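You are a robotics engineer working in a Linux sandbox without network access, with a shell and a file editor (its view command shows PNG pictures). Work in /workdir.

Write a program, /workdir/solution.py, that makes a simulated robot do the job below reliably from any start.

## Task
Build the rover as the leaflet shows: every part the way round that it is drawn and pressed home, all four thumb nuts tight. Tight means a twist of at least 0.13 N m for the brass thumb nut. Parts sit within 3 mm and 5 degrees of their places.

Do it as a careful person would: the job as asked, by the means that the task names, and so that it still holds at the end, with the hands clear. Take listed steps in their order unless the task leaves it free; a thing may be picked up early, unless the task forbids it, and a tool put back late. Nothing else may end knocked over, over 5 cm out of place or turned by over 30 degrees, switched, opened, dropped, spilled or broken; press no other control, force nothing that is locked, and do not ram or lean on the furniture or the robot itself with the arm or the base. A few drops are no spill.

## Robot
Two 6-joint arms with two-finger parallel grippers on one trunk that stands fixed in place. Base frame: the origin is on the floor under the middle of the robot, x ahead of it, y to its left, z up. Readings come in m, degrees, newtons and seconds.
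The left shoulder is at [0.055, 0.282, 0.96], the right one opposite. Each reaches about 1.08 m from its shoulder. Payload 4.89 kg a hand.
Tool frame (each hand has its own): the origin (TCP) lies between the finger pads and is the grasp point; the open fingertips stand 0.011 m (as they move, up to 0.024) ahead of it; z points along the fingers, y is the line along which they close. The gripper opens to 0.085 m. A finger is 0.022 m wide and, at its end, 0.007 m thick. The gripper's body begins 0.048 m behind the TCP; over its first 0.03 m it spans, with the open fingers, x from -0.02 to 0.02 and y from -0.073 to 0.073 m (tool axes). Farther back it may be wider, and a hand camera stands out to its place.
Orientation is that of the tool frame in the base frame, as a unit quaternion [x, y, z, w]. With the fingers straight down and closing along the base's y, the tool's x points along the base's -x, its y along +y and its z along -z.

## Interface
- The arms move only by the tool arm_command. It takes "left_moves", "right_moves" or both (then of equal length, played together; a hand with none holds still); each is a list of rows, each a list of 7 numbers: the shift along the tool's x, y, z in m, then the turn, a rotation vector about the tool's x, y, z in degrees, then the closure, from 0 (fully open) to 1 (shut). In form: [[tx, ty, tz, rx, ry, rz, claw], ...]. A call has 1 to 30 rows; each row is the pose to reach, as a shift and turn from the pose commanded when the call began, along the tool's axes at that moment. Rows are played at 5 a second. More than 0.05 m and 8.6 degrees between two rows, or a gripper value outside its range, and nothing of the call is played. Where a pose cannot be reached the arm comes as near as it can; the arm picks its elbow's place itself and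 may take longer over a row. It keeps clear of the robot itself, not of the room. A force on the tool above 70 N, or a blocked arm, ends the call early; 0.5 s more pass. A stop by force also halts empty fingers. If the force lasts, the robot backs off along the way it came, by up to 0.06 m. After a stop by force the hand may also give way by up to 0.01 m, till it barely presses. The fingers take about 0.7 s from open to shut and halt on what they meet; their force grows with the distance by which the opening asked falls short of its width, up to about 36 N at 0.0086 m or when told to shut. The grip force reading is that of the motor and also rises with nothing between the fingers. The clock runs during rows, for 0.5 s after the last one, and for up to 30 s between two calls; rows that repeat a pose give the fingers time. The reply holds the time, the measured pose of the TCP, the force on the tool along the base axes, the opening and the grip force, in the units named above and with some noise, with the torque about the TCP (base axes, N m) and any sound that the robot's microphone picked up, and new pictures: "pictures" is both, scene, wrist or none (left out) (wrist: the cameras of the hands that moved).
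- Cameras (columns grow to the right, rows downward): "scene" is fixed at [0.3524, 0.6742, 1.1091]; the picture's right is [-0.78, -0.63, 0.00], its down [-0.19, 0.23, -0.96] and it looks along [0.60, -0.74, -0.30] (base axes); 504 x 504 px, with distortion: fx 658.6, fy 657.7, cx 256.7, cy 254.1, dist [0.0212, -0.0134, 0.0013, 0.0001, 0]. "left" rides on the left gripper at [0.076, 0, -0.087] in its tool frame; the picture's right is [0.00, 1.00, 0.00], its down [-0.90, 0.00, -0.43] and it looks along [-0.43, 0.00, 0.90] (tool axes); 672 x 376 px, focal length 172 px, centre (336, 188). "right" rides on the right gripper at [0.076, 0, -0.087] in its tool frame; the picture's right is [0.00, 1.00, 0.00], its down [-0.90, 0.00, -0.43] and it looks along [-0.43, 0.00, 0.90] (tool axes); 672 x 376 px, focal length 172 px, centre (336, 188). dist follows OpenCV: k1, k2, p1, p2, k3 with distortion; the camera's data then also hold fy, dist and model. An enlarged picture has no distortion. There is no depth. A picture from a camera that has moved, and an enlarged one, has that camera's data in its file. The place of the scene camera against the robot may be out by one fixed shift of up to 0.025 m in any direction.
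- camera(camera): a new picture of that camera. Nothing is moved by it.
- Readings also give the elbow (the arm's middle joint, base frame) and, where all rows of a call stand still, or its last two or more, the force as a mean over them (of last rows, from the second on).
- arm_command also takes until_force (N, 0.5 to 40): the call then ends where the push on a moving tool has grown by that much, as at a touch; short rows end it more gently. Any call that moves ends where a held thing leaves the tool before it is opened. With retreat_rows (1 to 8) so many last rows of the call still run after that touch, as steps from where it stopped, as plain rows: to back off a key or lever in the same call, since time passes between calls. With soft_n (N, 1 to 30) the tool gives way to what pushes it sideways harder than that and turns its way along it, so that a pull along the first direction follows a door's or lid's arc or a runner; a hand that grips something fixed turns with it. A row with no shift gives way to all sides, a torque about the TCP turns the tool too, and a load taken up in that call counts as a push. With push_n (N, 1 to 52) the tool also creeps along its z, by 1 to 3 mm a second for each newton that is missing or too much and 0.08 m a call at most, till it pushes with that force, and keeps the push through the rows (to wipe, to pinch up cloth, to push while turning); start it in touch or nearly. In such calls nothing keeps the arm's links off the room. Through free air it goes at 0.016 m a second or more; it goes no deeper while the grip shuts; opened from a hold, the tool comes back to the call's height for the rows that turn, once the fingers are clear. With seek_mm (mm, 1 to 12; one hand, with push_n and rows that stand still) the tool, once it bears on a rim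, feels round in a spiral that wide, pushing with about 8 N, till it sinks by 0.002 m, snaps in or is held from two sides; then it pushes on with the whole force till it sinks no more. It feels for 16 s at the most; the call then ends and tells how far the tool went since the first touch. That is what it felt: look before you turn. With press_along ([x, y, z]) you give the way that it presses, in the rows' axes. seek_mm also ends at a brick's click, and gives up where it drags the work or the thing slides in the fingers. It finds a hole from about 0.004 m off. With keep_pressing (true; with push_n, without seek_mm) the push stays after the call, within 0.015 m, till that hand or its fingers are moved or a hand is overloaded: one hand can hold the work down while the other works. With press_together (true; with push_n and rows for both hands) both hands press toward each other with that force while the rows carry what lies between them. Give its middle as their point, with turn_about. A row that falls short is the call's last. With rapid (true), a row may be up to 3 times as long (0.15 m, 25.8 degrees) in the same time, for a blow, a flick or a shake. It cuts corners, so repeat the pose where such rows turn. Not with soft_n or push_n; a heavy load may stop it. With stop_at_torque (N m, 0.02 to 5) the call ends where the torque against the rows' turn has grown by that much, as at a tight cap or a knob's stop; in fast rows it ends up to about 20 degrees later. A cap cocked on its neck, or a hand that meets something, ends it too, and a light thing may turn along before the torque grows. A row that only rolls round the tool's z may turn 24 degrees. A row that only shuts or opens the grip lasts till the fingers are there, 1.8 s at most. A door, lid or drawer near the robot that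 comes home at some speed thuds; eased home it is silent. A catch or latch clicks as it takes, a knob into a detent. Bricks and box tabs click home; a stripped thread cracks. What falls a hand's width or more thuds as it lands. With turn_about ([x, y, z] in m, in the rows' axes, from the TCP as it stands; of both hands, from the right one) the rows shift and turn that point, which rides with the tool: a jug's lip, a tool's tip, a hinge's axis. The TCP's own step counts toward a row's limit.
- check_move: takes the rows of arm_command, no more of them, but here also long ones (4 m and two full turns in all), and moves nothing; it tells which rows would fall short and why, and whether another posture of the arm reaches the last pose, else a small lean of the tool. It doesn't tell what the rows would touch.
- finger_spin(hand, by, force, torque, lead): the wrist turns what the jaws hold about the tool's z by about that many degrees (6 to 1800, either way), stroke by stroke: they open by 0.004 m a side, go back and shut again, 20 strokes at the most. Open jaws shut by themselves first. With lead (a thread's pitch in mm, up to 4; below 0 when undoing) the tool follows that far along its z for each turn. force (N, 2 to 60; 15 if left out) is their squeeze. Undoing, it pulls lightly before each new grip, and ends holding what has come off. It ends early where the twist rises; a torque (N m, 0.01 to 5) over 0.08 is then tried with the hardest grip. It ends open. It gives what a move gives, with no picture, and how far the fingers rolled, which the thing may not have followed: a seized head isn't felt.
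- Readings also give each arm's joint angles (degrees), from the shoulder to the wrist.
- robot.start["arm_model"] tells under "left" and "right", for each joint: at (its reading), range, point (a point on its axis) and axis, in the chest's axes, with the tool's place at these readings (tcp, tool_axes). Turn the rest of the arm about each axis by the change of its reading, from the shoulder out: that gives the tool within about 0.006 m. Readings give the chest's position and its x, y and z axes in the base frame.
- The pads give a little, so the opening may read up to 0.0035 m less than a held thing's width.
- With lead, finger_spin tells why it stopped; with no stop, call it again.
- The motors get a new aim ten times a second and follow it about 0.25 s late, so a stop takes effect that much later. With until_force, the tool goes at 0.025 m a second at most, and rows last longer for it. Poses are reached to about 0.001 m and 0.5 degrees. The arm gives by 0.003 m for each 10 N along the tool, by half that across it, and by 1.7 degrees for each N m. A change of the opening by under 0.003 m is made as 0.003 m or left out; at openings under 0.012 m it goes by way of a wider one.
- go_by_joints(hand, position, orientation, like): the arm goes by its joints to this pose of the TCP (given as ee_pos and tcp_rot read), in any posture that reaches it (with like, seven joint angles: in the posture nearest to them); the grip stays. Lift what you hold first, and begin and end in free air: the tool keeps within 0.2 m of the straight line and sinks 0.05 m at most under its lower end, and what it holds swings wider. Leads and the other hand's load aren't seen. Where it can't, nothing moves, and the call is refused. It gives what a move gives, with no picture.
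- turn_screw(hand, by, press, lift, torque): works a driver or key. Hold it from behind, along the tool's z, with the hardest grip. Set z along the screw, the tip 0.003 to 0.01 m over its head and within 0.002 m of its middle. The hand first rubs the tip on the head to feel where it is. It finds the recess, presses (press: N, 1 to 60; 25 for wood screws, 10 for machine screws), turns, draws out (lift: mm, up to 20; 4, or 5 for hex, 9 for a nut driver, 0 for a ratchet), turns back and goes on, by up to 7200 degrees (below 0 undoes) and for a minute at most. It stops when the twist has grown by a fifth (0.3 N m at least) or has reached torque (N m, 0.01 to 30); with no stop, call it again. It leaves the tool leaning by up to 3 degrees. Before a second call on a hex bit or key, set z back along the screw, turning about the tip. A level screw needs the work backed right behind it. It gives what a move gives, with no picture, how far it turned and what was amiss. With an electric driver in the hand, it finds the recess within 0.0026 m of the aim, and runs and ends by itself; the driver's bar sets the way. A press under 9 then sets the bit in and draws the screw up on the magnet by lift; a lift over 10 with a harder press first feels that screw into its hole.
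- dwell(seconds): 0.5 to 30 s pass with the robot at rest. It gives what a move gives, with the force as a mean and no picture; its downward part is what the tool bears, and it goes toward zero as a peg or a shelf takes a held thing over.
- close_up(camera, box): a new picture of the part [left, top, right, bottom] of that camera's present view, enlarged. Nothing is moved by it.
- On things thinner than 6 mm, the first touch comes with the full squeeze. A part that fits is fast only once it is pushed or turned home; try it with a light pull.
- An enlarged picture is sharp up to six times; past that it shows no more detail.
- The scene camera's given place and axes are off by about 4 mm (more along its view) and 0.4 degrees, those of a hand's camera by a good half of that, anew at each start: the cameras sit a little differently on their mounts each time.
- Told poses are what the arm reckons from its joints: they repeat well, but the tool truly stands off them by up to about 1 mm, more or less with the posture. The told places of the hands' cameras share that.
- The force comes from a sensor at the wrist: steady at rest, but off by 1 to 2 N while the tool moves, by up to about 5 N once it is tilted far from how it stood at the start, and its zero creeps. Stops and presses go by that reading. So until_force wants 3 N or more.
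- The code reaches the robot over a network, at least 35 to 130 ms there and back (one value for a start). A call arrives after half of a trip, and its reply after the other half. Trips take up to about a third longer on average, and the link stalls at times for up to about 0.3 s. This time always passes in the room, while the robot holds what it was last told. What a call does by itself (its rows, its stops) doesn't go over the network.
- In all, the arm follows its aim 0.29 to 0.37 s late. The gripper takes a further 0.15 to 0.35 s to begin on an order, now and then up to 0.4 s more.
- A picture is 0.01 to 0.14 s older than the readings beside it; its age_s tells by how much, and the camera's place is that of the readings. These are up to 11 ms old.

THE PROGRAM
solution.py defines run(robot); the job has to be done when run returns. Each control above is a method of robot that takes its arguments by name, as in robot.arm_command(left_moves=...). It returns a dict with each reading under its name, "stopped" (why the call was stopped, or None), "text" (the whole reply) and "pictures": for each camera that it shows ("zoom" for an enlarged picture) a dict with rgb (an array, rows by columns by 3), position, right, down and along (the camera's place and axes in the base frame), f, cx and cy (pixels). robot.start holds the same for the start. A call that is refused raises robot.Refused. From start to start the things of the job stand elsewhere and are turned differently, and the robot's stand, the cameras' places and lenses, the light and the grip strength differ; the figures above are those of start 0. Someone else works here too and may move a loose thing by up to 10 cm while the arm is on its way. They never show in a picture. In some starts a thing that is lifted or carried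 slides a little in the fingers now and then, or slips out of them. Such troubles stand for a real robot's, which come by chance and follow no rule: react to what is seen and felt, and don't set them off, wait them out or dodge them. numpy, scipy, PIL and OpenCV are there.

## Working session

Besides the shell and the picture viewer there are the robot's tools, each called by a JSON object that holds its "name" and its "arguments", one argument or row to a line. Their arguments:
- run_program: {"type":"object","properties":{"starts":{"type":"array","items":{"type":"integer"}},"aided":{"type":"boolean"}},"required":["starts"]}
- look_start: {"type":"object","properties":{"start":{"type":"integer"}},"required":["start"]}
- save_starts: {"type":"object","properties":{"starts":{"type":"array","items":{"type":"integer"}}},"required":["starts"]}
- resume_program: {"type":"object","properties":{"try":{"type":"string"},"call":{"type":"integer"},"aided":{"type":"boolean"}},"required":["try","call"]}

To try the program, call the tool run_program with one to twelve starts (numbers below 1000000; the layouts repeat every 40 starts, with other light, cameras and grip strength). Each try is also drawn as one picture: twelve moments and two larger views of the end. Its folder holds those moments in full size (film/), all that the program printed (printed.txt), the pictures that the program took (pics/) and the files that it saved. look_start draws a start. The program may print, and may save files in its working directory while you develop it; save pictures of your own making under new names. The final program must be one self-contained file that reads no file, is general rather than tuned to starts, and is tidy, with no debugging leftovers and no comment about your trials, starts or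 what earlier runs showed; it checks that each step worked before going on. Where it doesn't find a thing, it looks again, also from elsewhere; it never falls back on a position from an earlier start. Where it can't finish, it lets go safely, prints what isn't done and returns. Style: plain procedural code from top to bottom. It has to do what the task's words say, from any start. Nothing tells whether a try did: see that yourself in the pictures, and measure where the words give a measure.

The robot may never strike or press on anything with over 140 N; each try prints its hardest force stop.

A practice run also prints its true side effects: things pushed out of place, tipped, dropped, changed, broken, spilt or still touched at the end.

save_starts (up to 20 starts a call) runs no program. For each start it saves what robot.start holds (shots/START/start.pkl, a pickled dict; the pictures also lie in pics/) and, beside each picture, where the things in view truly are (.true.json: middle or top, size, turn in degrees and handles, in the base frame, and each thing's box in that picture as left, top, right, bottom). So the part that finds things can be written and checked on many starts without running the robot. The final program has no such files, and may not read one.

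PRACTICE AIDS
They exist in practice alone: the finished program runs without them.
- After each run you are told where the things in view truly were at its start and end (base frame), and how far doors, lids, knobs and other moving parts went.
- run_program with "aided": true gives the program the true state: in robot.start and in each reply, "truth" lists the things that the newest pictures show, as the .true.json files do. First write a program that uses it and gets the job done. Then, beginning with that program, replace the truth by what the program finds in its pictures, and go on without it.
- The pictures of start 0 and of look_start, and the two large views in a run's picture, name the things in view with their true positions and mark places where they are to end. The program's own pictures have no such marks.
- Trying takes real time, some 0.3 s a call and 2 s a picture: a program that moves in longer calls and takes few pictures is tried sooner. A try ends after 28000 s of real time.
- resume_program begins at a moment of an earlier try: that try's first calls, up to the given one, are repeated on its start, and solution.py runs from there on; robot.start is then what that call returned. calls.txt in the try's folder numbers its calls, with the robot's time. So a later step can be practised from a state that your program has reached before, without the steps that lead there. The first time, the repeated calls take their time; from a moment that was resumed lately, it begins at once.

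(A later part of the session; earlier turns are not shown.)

View /workdir/tmp/a.png

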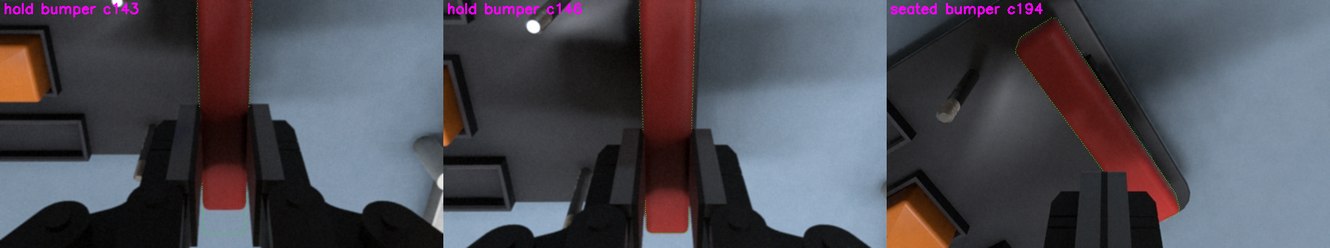

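```bash
cd /workdir; ls; wc -l src/*.py; ls runs | tail -12
```

```text
dev
pics
runs
shots
solution.py
src
start0
tmp
tools_truth.py
   108 src/a_geometry.py
   101 src/b_solids.py
   159 src/c_parts.py
   191 src/d_vision.py
   327 src/e_finding.py
   313 src/f_planning.py
   215 src/g_motion.py
   179 src/h_survey.py
   447 src/i_handling.py
   149 src/j_job.py
  2189 total
040_start160
040_start187
040_start41
040_start76
041_start43
041_start49
041_start51
041_start53
041_start59
041_start63
041_start64
041_start79
```

```bash
cd /workdir; cat src/f_planning.py
```

```text
# ---------------------------------------------------------------- room to move

GROUND_CORNER, GROUND_CELLS = np.array([0.35, -0.65]), np.array([950, 1300])
MARGINS = np.array([0, 1.5, 3, 5, 8, 12], np.float32)
PARKING = {hand: placed(tool_down(0), [0.36, 0.36 * SIDE[hand], 1.1]) for hand in HANDS}
BENCH = {"middle": np.array([0.75, 0, TABLE]), "half width": 1.0, "site": np.eye(4)}  # set once the trays are found
CHANCE = np.random.default_rng(0)


def cells(points):
    index = np.clip(np.rint((points[..., :2] - GROUND_CORNER) / MM).astype(int), 0, GROUND_CELLS - 1)
    return index[..., 0], index[..., 1]


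def ground_of(things):
    """Height maps of the table with these things on it, widened by each margin and by the size of the arm's joints."""
    heights = np.full(GROUND_CELLS, TABLE, np.float32)
    for thing in things:
        for solid in moved(SHAPES[thing["kind"]], thing["pose"]):
            (x0, x1), (y0, y1) = cells(np.array([solid["corners"].min(0), solid["corners"].max(0)]))
            spots = np.mgrid[x0 : x1 + 1, y0 : y1 + 1].transpose(1, 2, 0) * MM + GROUND_CORNER
            upward = solid["normals"][:, 2] + 1e-9
            levels = (solid["offsets"] - spots @ solid["normals"][:, :2].T) / upward
            top, bottom = levels[..., upward > 0].min(-1), levels[..., upward < 0].max(-1)
            window = heights[x0 : x1 + 1, y0 : y1 + 1]
            np.maximum(window, np.where(top >= bottom, top, 0), out=window)
    discs = [(np.hypot(*np.mgrid[-int(r) : int(r) + 1, -int(r) : int(r) + 1]) <= r).astype(np.uint8) for r in MARGINS]
    return np.stack([cv2.dilate(heights, disc) for disc in discs + [np.ones((101, 101), np.uint8)]], -1)


def clearance(ground, poses, points, upward=1.0):
    """For each pose, the least room (mm, up to the last margin) round these points; room under them counts upward times."""
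    rooms = np.zeros(len(poses))
    levels, columns = ground.reshape(-1, ground.shape[-1]), np.float32(np.c_[points, np.ones(len(points))].T)
    poses = np.float32(shift(*MM / 2 - GROUND_CORNER) @ poses)[:, :3]
    for first in range(0, len(poses), 100):
        x, y, z = (poses[first : first + 100].swapaxes(0, 1).reshape(-1, 4) @ columns).reshape(3, -1)
        cell = np.int32(x / MM) * GROUND_CELLS[1] + np.int32(y / MM)
        cell[(cell < 0) | (cell >= len(levels))] = 0
        near = np.flatnonzero(z - levels[cell, -2] < MARGINS[-1] * MM)
        over = (z[near] - levels[cell[near], :-1].T.copy()) * np.float32(upward / MM)
        room = np.full(len(z), MARGINS[-1])
        room[near] = np.minimum(over, MARGINS[:, None]).max(0)
        rooms[first : first + 100] = room.reshape(-1, len(points)).min(1)
    return rooms


@functools.cache
def gripper_points(width, gap):
    """Points on the fingertips and on the rest of the gripper, opened by a gap on either side of a width (mm)."""
    opening = min(round(width + 2 * gap), 85)
    solids = moved(gripper_shape(opening), shift(0, 0, (fingertip(width) - fingertip(opening)) * MM))
    tips = skin(solids[:4], 3 * MM)
    rest = np.vstack([skin(solids[2:-5], 7 * MM), skin(solids[-5:], 12 * MM)])
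    return tips[tips[:, 2] > (fingertip(width) - 24) * MM], rest[rest[:, 2] < (fingertip(width) - 24) * MM]


def crowding(ground, tools, width, gap=2.5):
    """How cramped the gripper is at each pose; infinite where it would touch something."""
    tips, rest = gripper_points(width, gap)
    room = clearance(ground, tools, tips, 2.0)
    cost = np.where(room > 1.2, 3 / np.maximum(room, 1), np.inf)
    room = clearance(ground, tools[cost < np.inf], rest)
    cost[cost < np.inf] += np.where(room > 3.5, 8 / np.maximum(room, 1), np.inf)
    return cost


def strain(ground, hand, tools, slack=0.0):
    """How awkward each pose is for an arm; infinite where it is out of reach or the wrist would touch something."""
    arm = posture(hand, tools)
    joints = arm["joints"]
    aside = SIDE[hand] * (joints[..., 1] - BENCH["middle"][1])
    free = joints[..., 2] - ground[(*cells(joints), -1)] > 0.065 - 0.005 * slack
    free &= (aside > -0.3 - 0.05 * slack) & (aside < BENCH["half width"] + 0.015 * slack)
    free &= norm((joints - PARKING[OTHER[hand]][:3, 3])[..., :2]) > 0.25 - 0.04 * slack
    able = (arm["stretch"] < 0.809 + 0.005 * slack) & (arm["stretch"] > 0.25)
    able &= (abs(arm["yaw"]) < 62 + 4 * slack) & (abs(arm["roll"]) < 168 + 8 * slack)
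    cost = (np.maximum(arm["stretch"] - 0.74, 0) / 0.06) ** 2 + np.maximum(arm["stretch"] - 0.798, 0) / 0.003
    cost += 0.5 * (arm["roll"] / 160) ** 2 + np.maximum(-aside[..., 0], 0) / 0.25
    return np.where(able & free.all(-1), cost, np.inf)


# ---------------------------------------------------------------- choosing grasps

# The holds on the deck's sockets: closing axis, width and place along the deck (mm).
SOCKETS = [(X, 17.4, -4), (X, 17.4, 8), (X, 17.4, -18), (Y, 45.4, -6), (X, 19, 70), (Y, 13, 70), (X, 14.6, -64), (Y, 14.6, -64)]
# Per kind: the axis that the fingers close along, the width there and the middle of the hold (mm).
GRIPS = {
    "chassis": [(X, 32, (0, -12, 20)), (Y, 54, (0, -26, 20)), (X, 78.8, (0, 42, 42)), (X, 78.8, (0, -76, 42))],
    "bumper": [(Y, 15, (x, 0, 6)) for x in (0, -26, 26)] + [(Z, 18, (x, 0, 3)) for x in (0, -14, 14)],
    "battery": [(X, 26, (0, 0, 8.5)), (Z, 17, (0, 0, 8.5)), (Y, 48, (0, 0, 8.5))],
    "red motor": [(X, 19, (0, 6, 11)), (X, 19, (0, 22, 11)), (Z, 22.5, (0, 8, 11)), (Y, 66, (0, 0, 11))],
    "wheel": [(X, 56, (0, 0, 0))],
    "spacer": [(X, 12.9, (0, 0, 0)), (X, 12.9, (0, 0, 8)), (X, 12.9, (0, 0, -8))],
    "deck": [(axis, width, (0, y, z)) for axis, width, y in SOCKETS for z in (9, 11, 12, 13, 14)],
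    "nut": [(X, 19.8, (0, 0, 7))],
    "board": [(X, 42.2, (0, -2, 4)), (Y, 59, (0, -0.5, 2))],
    "lamp": [(X, 17.8, (0, 0, 6)), (Z, 26.8, (0, 0, 7.2))],
    "sensor": [(X, 44.8, (0, -3, 14)), (Y, 13.5, (0, 1.5, 14)), (Z, 31, (0, -2, 8.5))],
}
GRIPS["blue motor"] = GRIPS["red motor"]
# Per kind: the axes that may point up while it is put down to be taken anew.
RESTS = {"bumper": [Y, X, -X], "spacer": [Z, Y], "nut": [Z, Y, -Z], "lamp": [Y], "wheel": [Y, -Z], "sensor": [-Y, Y]}
RESTS.update({kind: [Z, X, -X] for kind in ("battery", "red motor", "blue motor")})
REGRASP = 6.0  # the cost of putting a part down to take it anew
ELBOW_ROOM = 0.022  # what is kept free round the rover (m)


def twins(kind, pose):
    """The poses at which a part looks and fits the same as at this one, beginning with its x axis level."""
    if kind not in ROUND:
        return [pose, pose @ turn(Z, 180)] if kind == "bumper" else [pose]
    pose = pose @ turn(Z, heading(pose[2, :2]) + 90) if abs(pose[2, 2]) < 0.999 else pose
    ends = [pose, pose @ turn(X, 180)] if kind == "spacer" else [pose]
    return [end @ turn(Z, spun) for end in ends for spun in range(0, 360, 15)]


@functools.cache
def grasps_for(kind):
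    """Ways to hold a part: tool poses in its frame, widths (mm) and how poor each hold is."""
    surface = skin(SHAPES[kind], (0.7 if kind == "nut" else 1.5) * MM)
    asides = {"spacer": (0,), "nut": (-7, -4, 0, 4, 7)}.get(kind, (-6, 0, 6))
    depths = (0, 1.4, 3, 4.5) if kind == "nut" else (1.5, 3, 4.5, 7, 10)
    poses, widths, costs = [], [], []
    for axis, width, middle in GRIPS[kind]:
        second_best = 2.0 * (kind != "bumper" and width != GRIPS[kind][0][1])
        tip, base = fingertip(width), shift(*np.array(middle) * MM) @ swing(Y, axis)
        points = apply(inv(base), surface) / MM
        points = points[norm(points) < 70]
        beyond = abs(points[:, 1]) - width / 2
        faces = [(abs(beyond) < 0.8) & (side * points[:, 1] > 0) & (norm(points[:, ::2]) < 11) for side in (-1, 1)]
        for tilt, aside, depth in itertools.product(range(0, 360, 15), asides, depths):
            local = turn(Y, tilt) @ shift(aside * MM, 0, (depth - tip) * MM)
            x, _, z = abs(apply(inv(local), points * MM).T[0]) / MM, *apply(inv(local), points * MM).T[1:] / MM
            fingers = (x < 12) & ((beyond < 11) & (z < tip + 1.2 - np.maximum(x - 10, 0)) | (beyond < 17) & (z < tip - 5))
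            links = (x < 19) & (beyond < 37) & (z < tip - 37)
            touched = (beyond > 0.8) & (fingers | links) | (x < 40) & (z < -44)
            cover = min(((x < 10.5) & (z < tip - 0.5))[face].mean() for face in faces)
            if cover > 0.35 and not touched.any():
                poses += [base @ local, base @ local @ turn(Z, 180)]
                widths += [width] * 2
                costs += [second_best + 3 * (1 - cover) ** 2 + abs(aside) / 15 + norm(np.array(middle) - middle_of(kind) / MM) / 40] * 2
    return np.array(poses), np.array(widths), np.array(costs)


def hold_costs(kind, poses, ground, leaning):
    """The cost of each grasp with each hand for a part at each pose; leaning is the tool's tilt that costs one."""
    grasps, widths, _ = grasps_for(kind)
    tools = np.array(poses)[:, None] @ grasps
    tilt = angle(tools[..., :3, 2], -Z)
    costs = np.full((2, *tilt.shape), np.inf)
    fair = (tilt < 61) & (abs(tools[..., 2, 1]) < 0.75)
    for index, hand in enumerate(HANDS):
        raised = strain(ground, hand, shift(0, 0, 0.04) @ tools[fair], 0.8) < np.inf
        costs[index][fair] = np.where(raised, strain(ground, hand, tools[fair]), np.inf)
    for width in set(widths):
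        these = (costs.min(0) < np.inf) & (widths == width)
        costs[:, these] += crowding(ground, tools[these], width)
    return (costs + (tilt / leaning) ** 2 + 3 * abs(tools[..., 2, 1])).transpose(1, 0, 2)


def off_site(points):
    """How far points, given in the chassis' frame, are from the ground that the rover and the fitting of its wheels take up."""
    body, wheels = abs(points[..., :2]) - [0.054, 0.088], abs(points[..., :2] + [0, 0.006]) - [0.09, 0.028]
    return np.minimum(norm(np.maximum(body, 0)), norm(np.maximum(wheels, 0)))


def exposure(ground, points):
    """How easily a part would roll off the table's front edge from these points, from 0 to 1; a tray's rim holds it back."""
    near_edge = np.clip((BENCH["middle"][0] - 0.02 - points[:, 0]) / 0.11, 0, 1)
    return np.where(ground[(*cells(points), 0)] > TABLE + 0.004, 0.25 * near_edge, 0.2 + 0.8 * near_edge)


def way_stations(kind, things, ground, spins, origin):
    """Poses with these orientations at which a part can be put down on free and level places, to be taken anew."""
    grid = level_grid(BENCH["middle"], (0.13, 0.46), 0.01).reshape(-1, 3)
    bumpy = cv2.Laplacian(ground[..., 0], cv2.CV_32F) != 0
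    low, tall = (cv2.distanceTransform(np.uint8(~taken), cv2.DIST_L2, 3)[cells(grid)] * MM for taken in (bumpy, ground[..., 0] > 0.765))
    room = np.minimum(low - size_of(kind), 0.025) + 0.3 * np.minimum(tall, 0.12) - 0.1 * np.maximum(grid[:, 0] - 0.7, 0)
    room -= 0.03 * exposure(ground, grid)
    room[(low < min(size_of(kind) + 0.005, 0.05)) | (ground[(*cells(grid), 0)] > TABLE + 0.006)] = -np.inf
    room[off_site(apply(inv(BENCH["site"]), grid)) < size_of(kind) + ELBOW_ROOM] = -np.inf
    poses = []
    for side in (origin[1] - BENCH["middle"][1], -0.2, 0.2, 0, -0.4, 0.4):
        spot = grid[np.argmax(room - 0.25 * abs(grid[:, 1] - BENCH["middle"][1] - side))]
        if room.max() > -np.inf:
            for spin, yaw in itertools.product(spins, range(0, 360, 30)):
                rest = placed(turn(Z, yaw) @ spin, 0)
                middle = apply(rest, middle_of(kind))
                poses.append(shift(*spot[:2] - middle[:2], floor_at(things, spot) - foot(kind, rest)) @ rest)
        room[norm(grid - spot) < 0.08] = -np.inf
    return poses


def resting_places(thing, others, ground):
    """Where a thing can be put down, and what it costs to carry it there."""
    spins = [swing(up, Z) for up in RESTS.get(thing["kind"], [Z])]
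    poses = np.reshape(way_stations(thing["kind"], others, ground, spins, centre(thing)), (-1, 4, 4))
    return list(poses), 3 * exposure(ground, poses[:, :3, 3]) + 6 * norm(poses[:, :3, 3] - centre(thing))


def next_move(thing, goals, things, dearness=0.0, variety=0.0):
    """The first pick and place on the easiest way to take a thing to one of the goals; variety shuffles the grasps."""
    kind = thing["kind"]
    others = [other for other in things if other is not thing]
    ground = ground_of(others)
    grasps, widths, poor = grasps_for(kind)
    poor = poor + variety * CHANCE.random(len(poor))
    starts = twins(kind, thing["pose"])
    sunk = max(0.0, floor_at(others, centre(thing)) - foot(kind, thing["pose"])) * (kind in ROUND)
    taking = hold_costs(kind, shift(0, 0, min(sunk, 1.5 * MM)) @ starts, ground, 45) + poor
    leaving = hold_costs(kind, goals, ground, 30) + np.reshape(dearness, (-1, 1, 1))
    if kind == "nut":
        leaving[:, :, (norm(grasps[:, :2, 3]) > 0.1 * MM) | (grasps[:, 2, 2] > -0.999)] = np.inf
    targets = list(goals)
    if (taking.min(0) + leaving.min(0)).min() > 2 * REGRASP and kind != "chassis":
        stations, carrying = resting_places(thing, others, ground)
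        holding = hold_costs(kind, stations, ground, 45) if stations else leaving[:0]
        direct = leaving
        for _ in range(3):
            onward = (holding + poor + leaving.min(0)).min((1, 2))
            leaving = np.vstack([direct, holding + (onward + carrying)[:, None, None] + REGRASP])
        targets += stations
    total = taking.min(0) + leaving.min(0)
    hand, grasp = np.unravel_index(total.argmin(), total.shape)
    if total[hand, grasp] == np.inf:
        return None
    target = leaving[:, hand, grasp].argmin()
    return {
        "hand": HANDS[hand],
        "from": starts[taking[:, hand, grasp].argmin()],
        "to": targets[target],
        "goal": target if target < len(goals) else None,
        "grasp": grasps[grasp],
        "width": widths[grasp],
        "slack": 3.5,
        "cost": total[hand, grasp],
    }


def rough_move(thing, things, variety):
    """A way to take hold of an awkwardly lying part across whatever comes between the fingers, if there is one."""
    ground = ground_of([other for other in things if other is not thing])
    surface, middle = (apply(thing["pose"], points) for points in (skin(SHAPES[thing["kind"]], MM), middle_of(thing["kind"])))
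    moves = []
    for hand, yaw, lean in itertools.product(HANDS, range(0, 360, 10), (0, 12, 24, 36)):
        base = placed(tool_down(yaw, lean, heading(middle - [0.06, 0.42 * SIDE[hand], 0])), middle)
        x, y, z = apply(inv(base), surface).T / MM
        for aside, depth in itertools.product((-27, -18, -9, 0, 9, 18, 27), (-4, -2, 0, 2, 4, 6)):
            between = abs(x - aside) < 12
            held = y[(abs(x - aside) < 8) & (z < depth - 1)]
            if len(held) < 60 or np.ptp(y[between]) > min(np.ptp(held) + 2.5, 70) or z.min() < depth - 36:
                continue
            width = round(np.ptp(y[between]))
            pose = base @ shift(*np.array([aside, y[between].min() + width / 2, depth - fingertip(width)]) * MM)
            cost = strain(ground, hand, np.array([pose, shift(0, 0, 0.04) @ pose])).max() + crowding(ground, pose[None], width)[0]
            cost += width / 8 + abs(aside) / 15 + lean / 30 - depth / 4 + variety * CHANCE.random()
            moves.append({"hand": hand, "from": thing["pose"], "grasp": inv(thing["pose"]) @ pose, "width": width, "slack": width - 4, "cost": cost})
    return min((move for move in moves if move["cost"] < np.inf), key=lambda move: move["cost"], default=None)


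# ---------------------------------------------------------------- the rover, as the leaflet has it


def seat(x, y, z, spin=np.eye(4)):
    return shift(x * MM, y * MM, z * MM) @ spin


# Per step: the kind of part, its seats in the chassis' frame, and how deep (mm) it goes into them.
STEPS = [
    ("battery", [seat(0, -26, 17)], 6),
    ("bumper", [seat(0, 76, 24)], 6),
    ("red motor", [seat(41, -26, 17)], 6),
    ("blue motor", [seat(-41, -26, 17)], 6),
    ("wheel", [seat(side * 66, -6, 28.4, turn(Y, side * 90)) for side in (-1, 1)], 11),
    ("spacer", [seat(x, y, 31) for x, y in POSTS], 36),
    ("deck", [seat(0, -8, 45)], 8),
    ("nut", [seat(x, y, 48) for x, y in POSTS], 5),
    ("board", [seat(0, -14, 59)], 10),
    ("sensor", [seat(0, 62, 56)], 7),
    ("lamp", [seat(0, -72, 55)], 6),
]


def in_the_way(thing, sites):
    """For each site, whether a thing would have to be moved before the rover is built there."""
    near = off_site(apply(inv(sites) @ thing["pose"], corners_of(thing["kind"]))).min(-1) < ELBOW_ROOM
    return near & (thing["kind"] not in (*LEVEL, "deck", "wheel"))


def building_sites(chassis, things, bother):
    """Poses for the chassis that are in easy reach, with their costs; bother is the cost of each part in the way."""
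    ground = ground_of([thing for thing in things if thing["kind"] in (*LEVEL, "deck", "wheel") and thing is not chassis])
    middle = BENCH["middle"]
    poses = [shift(*spot) @ turn(Z, yaw) for spot in level_grid(middle, (0.12, 0.08), 0.01).reshape(-1, 3) for yaw in range(-180, 1, 15)]
    poses = np.array([chassis["pose"]] + poses)
    footprint = level_grid([0, 0, 0.008], (0.054, 0.088), 0.006).reshape(-1, 3)
    footprint = np.vstack([footprint, level_grid([0, -0.006, 0.004], (0.096, 0.03), 0.006).reshape(-1, 3)])
    room = clearance(ground, poses, footprint, 20.0)
    costs = np.where(room > 1, 12 / np.maximum(room, 1), np.inf) + bother * sum(in_the_way(thing, poses) for thing in things)
    costs += np.maximum(middle[0] - 0.158 - apply(poses, footprint)[..., 0].min(1), 0) / 0.007
    costs += np.maximum(poses[:, 0, 3] - middle[0] + 0.02, 0) / 0.05
    for x, y in POSTS + [(0, 76)]:
        tools = tool_down(0) + np.zeros((len(poses), 1, 1))
        tools[:, :3, 3] = apply(poses, np.array([x, y, 100]) * MM)
        left, right = (np.minimum(strain(ground, hand, tools), 3) for hand in HANDS)
        costs += 0.1 * left + 0.3 * right + np.where(tools[:, 1, 3] > poses[:, 1, 3], left, right) ** 2 / 3
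    costs += np.maximum(-poses[:, 0, 1], 0) * 10
    costs[1:] += 1
    best = np.argsort(costs)[:60]
    return list(poses[best]), costs[best]
```

```bash
cd /workdir; cat src/g_motion.py
```

```text
# ---------------------------------------------------------------- moving the arms

NOW = {}  # the robot and its latest readings
CLAW = {hand: 0.0 for hand in HANDS}
HELD = {hand: None for hand in HANDS}  # the part in each hand, with its pose in the tool's frame
WHITE = {hand: 195.0 for hand in HANDS}  # the brightest that each camera has shown
GAINS = {hand: np.zeros(3, np.float32) for hand in HANDS}
THINGS = []  # all that is known to be on the table; the chassis stands for the rover as far as it is built
SOUNDS = []  # the snaps and pops of the catches, in the order heard
STILL = np.eye(4)


class Trouble(Exception):
    """An attempt that went wrong."""


def ask(control, **arguments):
    """Calls one of the robot's controls, keeps the readings and sees that no part has got away."""
    try:
        NOW.update(getattr(NOW["robot"], control)(**arguments))
    except NOW["robot"].Refused as refusal:
        raise Trouble(f"the robot refused: {refusal}") from None
    SOUNDS.extend(re.findall("snap|pop", " ".join(re.findall("heard:.*", NOW["text"]))))
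    for hand, load in HELD.items():
        if load and opening(hand) < load["width"] - 4:
            NOW.update(NOW["robot"].dwell(seconds=1))
            load["width"] = opening(hand)
            HELD[hand] = load if opening(hand) > 2 else None
            NOW["lost between"] = np.linspace(*([*pose[:2, 3], TABLE + 0.02] for pose in (tool(hand), NOW["picked from"])), 3)
            raise Trouble(f"the {load['kind']} slipped in the fingers")
    return NOW["stopped"]


def tool(hand):
    pose = shift(*NOW[hand + "_ee_pos"])
    pose[:3, :3] = Rotation.from_quat(NOW[hand + "_tcp_rot"]).as_matrix()
    return pose


def opening(hand):
    return NOW[hand + "_opening"] / MM


def force_on(hand):
    return np.array(NOW[hand + "_wrist_force"])


def roll(hand):
    return float(posture(hand, tool(hand))["roll"])


def rows(hand, steps):
    return {hand + "_moves": [[*step[:3, 3].tolist(), *rotvec(step).tolist(), CLAW[hand]] for step in steps]}


def act(hand, steps, **options):
    """Plays steps that are given in the tool's frame; returns why they were stopped, if they were."""
    return ask("arm_command", pictures="none", **rows(hand, steps), **options)


def play(paths, **options):
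    """Moves hands together through their lists of poses; returns why they were stopped, if they were."""
    count = max(len(path) for path in paths.values())
    paths = {hand: [tool(hand), *path, *path[-1:] * (count - len(path))] for hand, path in paths.items()}
    for first in range(0, count, 30):
        moves = {}
        for hand, path in paths.items():
            moves.update(rows(hand, inv(path[first]) @ np.array(path[first + 1 : first + 31])))
        if ask("arm_command", pictures="none", **moves, **options):
            break
    return NOW["stopped"]


def grip(hand, width):
    """Sets the fingers to a width in mm; zero shuts them with full force."""
    CLAW[hand] = closure(width)
    act(hand, [STILL])


def sweep(hand, start, end, step, degrees=8.0, eased=False):
    """Poses on the straight way to the end, with the wrist rolling the way round that it can."""
    change = inv(start) @ end
    tip = swing(Z, change[:3, 2])
    twist = heading((inv(tip) @ change)[:3, 0])
    twist += 360 * round((posture(hand, end)["roll"] - posture(hand, start)["roll"] - twist) / 360)
    length = max(norm(change[:3, 3]) / step, np.hypot(norm(rotvec(tip)), twist) / degrees)
    shares = np.linspace(0, 1, int(np.ceil(length * (1.5 if eased else 1) + 0.01)) + 1)[1:]
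    shares = shares**2 * (3 - 2 * shares) if eased else shares
    return [placed(start @ turn(rotvec(tip), s) @ turn(Z, twist * s), apply(start, s * change[:3, 3])) for s in shares]


def outer_points(hand):
    """Points that bound the gripper and what it holds."""
    points = [solid["corners"] for solid in gripper_shape(85) + gripper_shape(0)[:2]]
    if HELD[hand]:
        points.append(apply(HELD[hand]["pose"], corners_of(HELD[hand]["kind"])))
    return np.vstack(points)


def airspace():
    """Height maps of what the arms must pass over on their way: the leaflet, and all else up to the tallest thing."""
    tops = [apply(thing["pose"], corners_of(thing["kind"]))[:, 2].max() for thing in THINGS if thing["kind"] != "leaflet"]
    return NOW["leaflet"], max([TABLE + 0.06, *tops]) + 0.015


def aloft(hand, tools):
    """Whether the arm can take each of these poses, well clear of all things."""
    ground, roof = airspace()
    spots = apply(np.array(tools), outer_points(hand))
    clear = (spots[..., 2] > np.maximum(ground[(*cells(spots), -1)] - 0.04, roof)).all(1)
    return clear & (strain(ground, hand, np.array(tools), 1.0) < np.inf)


def route(hand, goal):
    """Rapid rows to a pose: up, across at a safe height and down."""
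    start = tool(hand)
    shoulder = np.array([0.06, 0.42 * SIDE[hand], 0])
    for rise, reach in sorted(itertools.product(np.arange(0.8, 1.15, 0.01), np.arange(1.1, 0.6, -0.03)), key=lambda p: p[0] - p[1]):
        ends = []
        for pose in (start, goal):
            out = (pose[:3, 3] - shoulder) * [1, 1, 0]
            ends.append(placed(pose, shoulder + unit(out) * min(norm(out), reach) + Z * max(pose[2, 3], rise)))
        if aloft(hand, ends).all() and aloft(hand, sweep(hand, *ends, 0.04, 15)).all():
            break
    else:
        raise Trouble("no clear way for the arm")
    path = []
    for a, b, step in ((start, ends[0], 0.04), (*ends, 0.03 if HELD[hand] else 0.12), (ends[1], goal, 0.04)):
        if abs(a - b).max() > 1e-4:
            path += sweep(hand, a, b, step, 24, eased=True)
    return path + [goal]


def travel(**goals):
    """Takes hands to poses through free air; a hand that isn't named gets out of the way, one given None stays."""
    for hand in HANDS:
        if hand not in goals and norm((tool(hand) - PARKING[hand])[:3, 3]) > 0.03:
            goals[hand] = PARKING[hand]
            if goals.get(OTHER[hand]) is not None and norm((tool(hand) - goals[OTHER[hand]])[:2, 3]) < 0.3:
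                play({hand: route(hand, goals.pop(hand))}, rapid=True)
    goals = {hand: goal for hand, goal in goals.items() if goal is not None}
    stopped = play({hand: route(hand, goal) for hand, goal in goals.items()}, rapid=True)
    if stopped or any(norm((tool(hand) - goal)[:3, 3]) > 0.012 for hand, goal in goals.items()):
        raise Trouble("the arm did not get there")


def glide(hand, goal, step=0.02, **options):
    """A short, straight move."""
    return play({hand: sweep(hand, tool(hand), goal, step)}, **options)


def feel_along(hand, poses, force):
    """Goes slowly through poses, till the tool touches something with a force."""
    starts = [tool(hand), *poses]
    return play({hand: [pose for a, b in zip(starts, poses) for pose in sweep(hand, a, b, 0.005, 3)]}, until_force=force)


# ---------------------------------------------------------------- looking


def picture_of(hand, box):
    """An enlarged picture of a part of a hand camera's view."""
    shot = NOW["robot"].close_up(camera=hand, box=[float(side) for side in box])["pictures"]["zoom"]
    rgb = cv2.GaussianBlur(shot["rgb"].astype(np.float32), (0, 0), 0.7)
    WHITE[hand] = max(WHITE[hand], float(cv2.blur(rgb.mean(-1), (5, 5)).max()))
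    return {
        "hand": hand,
        "camera": tool(hand) @ MOUNT,
        "f": shot["f"],
        "centre": np.array([shot["cx"], shot["cy"]]),
        "rgb": balanced(rgb * max(1.0, 250 / WHITE[hand]), GAINS[hand]),
        "blockers": [(gripper_shape(round(opening(hand))), tool(hand))],
    }


def snap(hand, point, radius):
    """An enlarged picture of what lies within a radius of a point."""
    seen = apply(inv(tool(hand) @ MOUNT), point)
    whole = np.array([336, 188])
    half = whole * np.clip(172 * radius / seen[2] / 188, 1 / 6, 1)
    middle = np.clip(whole + 172 * seen[:2] / seen[2], half, 2 * whole - half)
    return picture_of(hand, [*middle - half, *middle + half])


def panorama(hand):
    """Four enlarged pictures of the view above the fingers, joined into one."""
    def joined(a, b, axis):
        gain = np.sqrt(np.median((a.take(-1, axis) + 1) / (b.take(0, axis) + 1)))
        return np.concatenate([a / gain, b * gain], axis)

    tiles = [picture_of(hand, [u, v, u + 192, v + 107]) for v in (0, 107) for u in (144, 336)]
    a, b, c, d = (tile["rgb"] for tile in tiles)
    return {**tiles[0], "rgb": joined(joined(a, b, 1), joined(c, d, 1), 0)}


def views_of(hand, point, radius, count, distance=0.2):
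    """Pictures of a place from several sides."""
    toward = heading(point - [0.06, 0.42 * SIDE[hand], 0])
    tools = np.array([tool_down(yaw, lean, toward) for lean in (0, 12, 24, 36) for yaw in range(0, 360, 15)])
    tools = np.array([placed(pose, point - apply(pose @ MOUNT, far * Z)) for far in (distance, distance + 0.05) for pose in tools])
    sights, rolls = (tools @ MOUNT)[:, :3, 2], posture(hand, tools)["roll"]
    costs = np.where(aloft(hand, tools), strain(NOW["leaflet"], hand, tools), np.inf) + angle(tools[:, :3, 2], -Z) / 30
    costs += np.maximum(angle(sights, -Z) - 35, 0) / 10 + (norm(tools[:, :3, 3] - point) - distance) / 0.03
    if costs.min() == np.inf:
        raise Trouble("the place is out of reach")
    CLAW[hand] = CLAW[hand] if HELD[hand] else 0.0
    pictures = []
    for _ in range(count):
        best = np.argmin(costs + abs(rolls - roll(hand)) / 200)
        costs += np.maximum(44 - angle(sights, sights[best]), 0) / 6
        travel(**{hand: tools[best]})
        pictures.append(snap(hand, point, radius))
    return pictures
```

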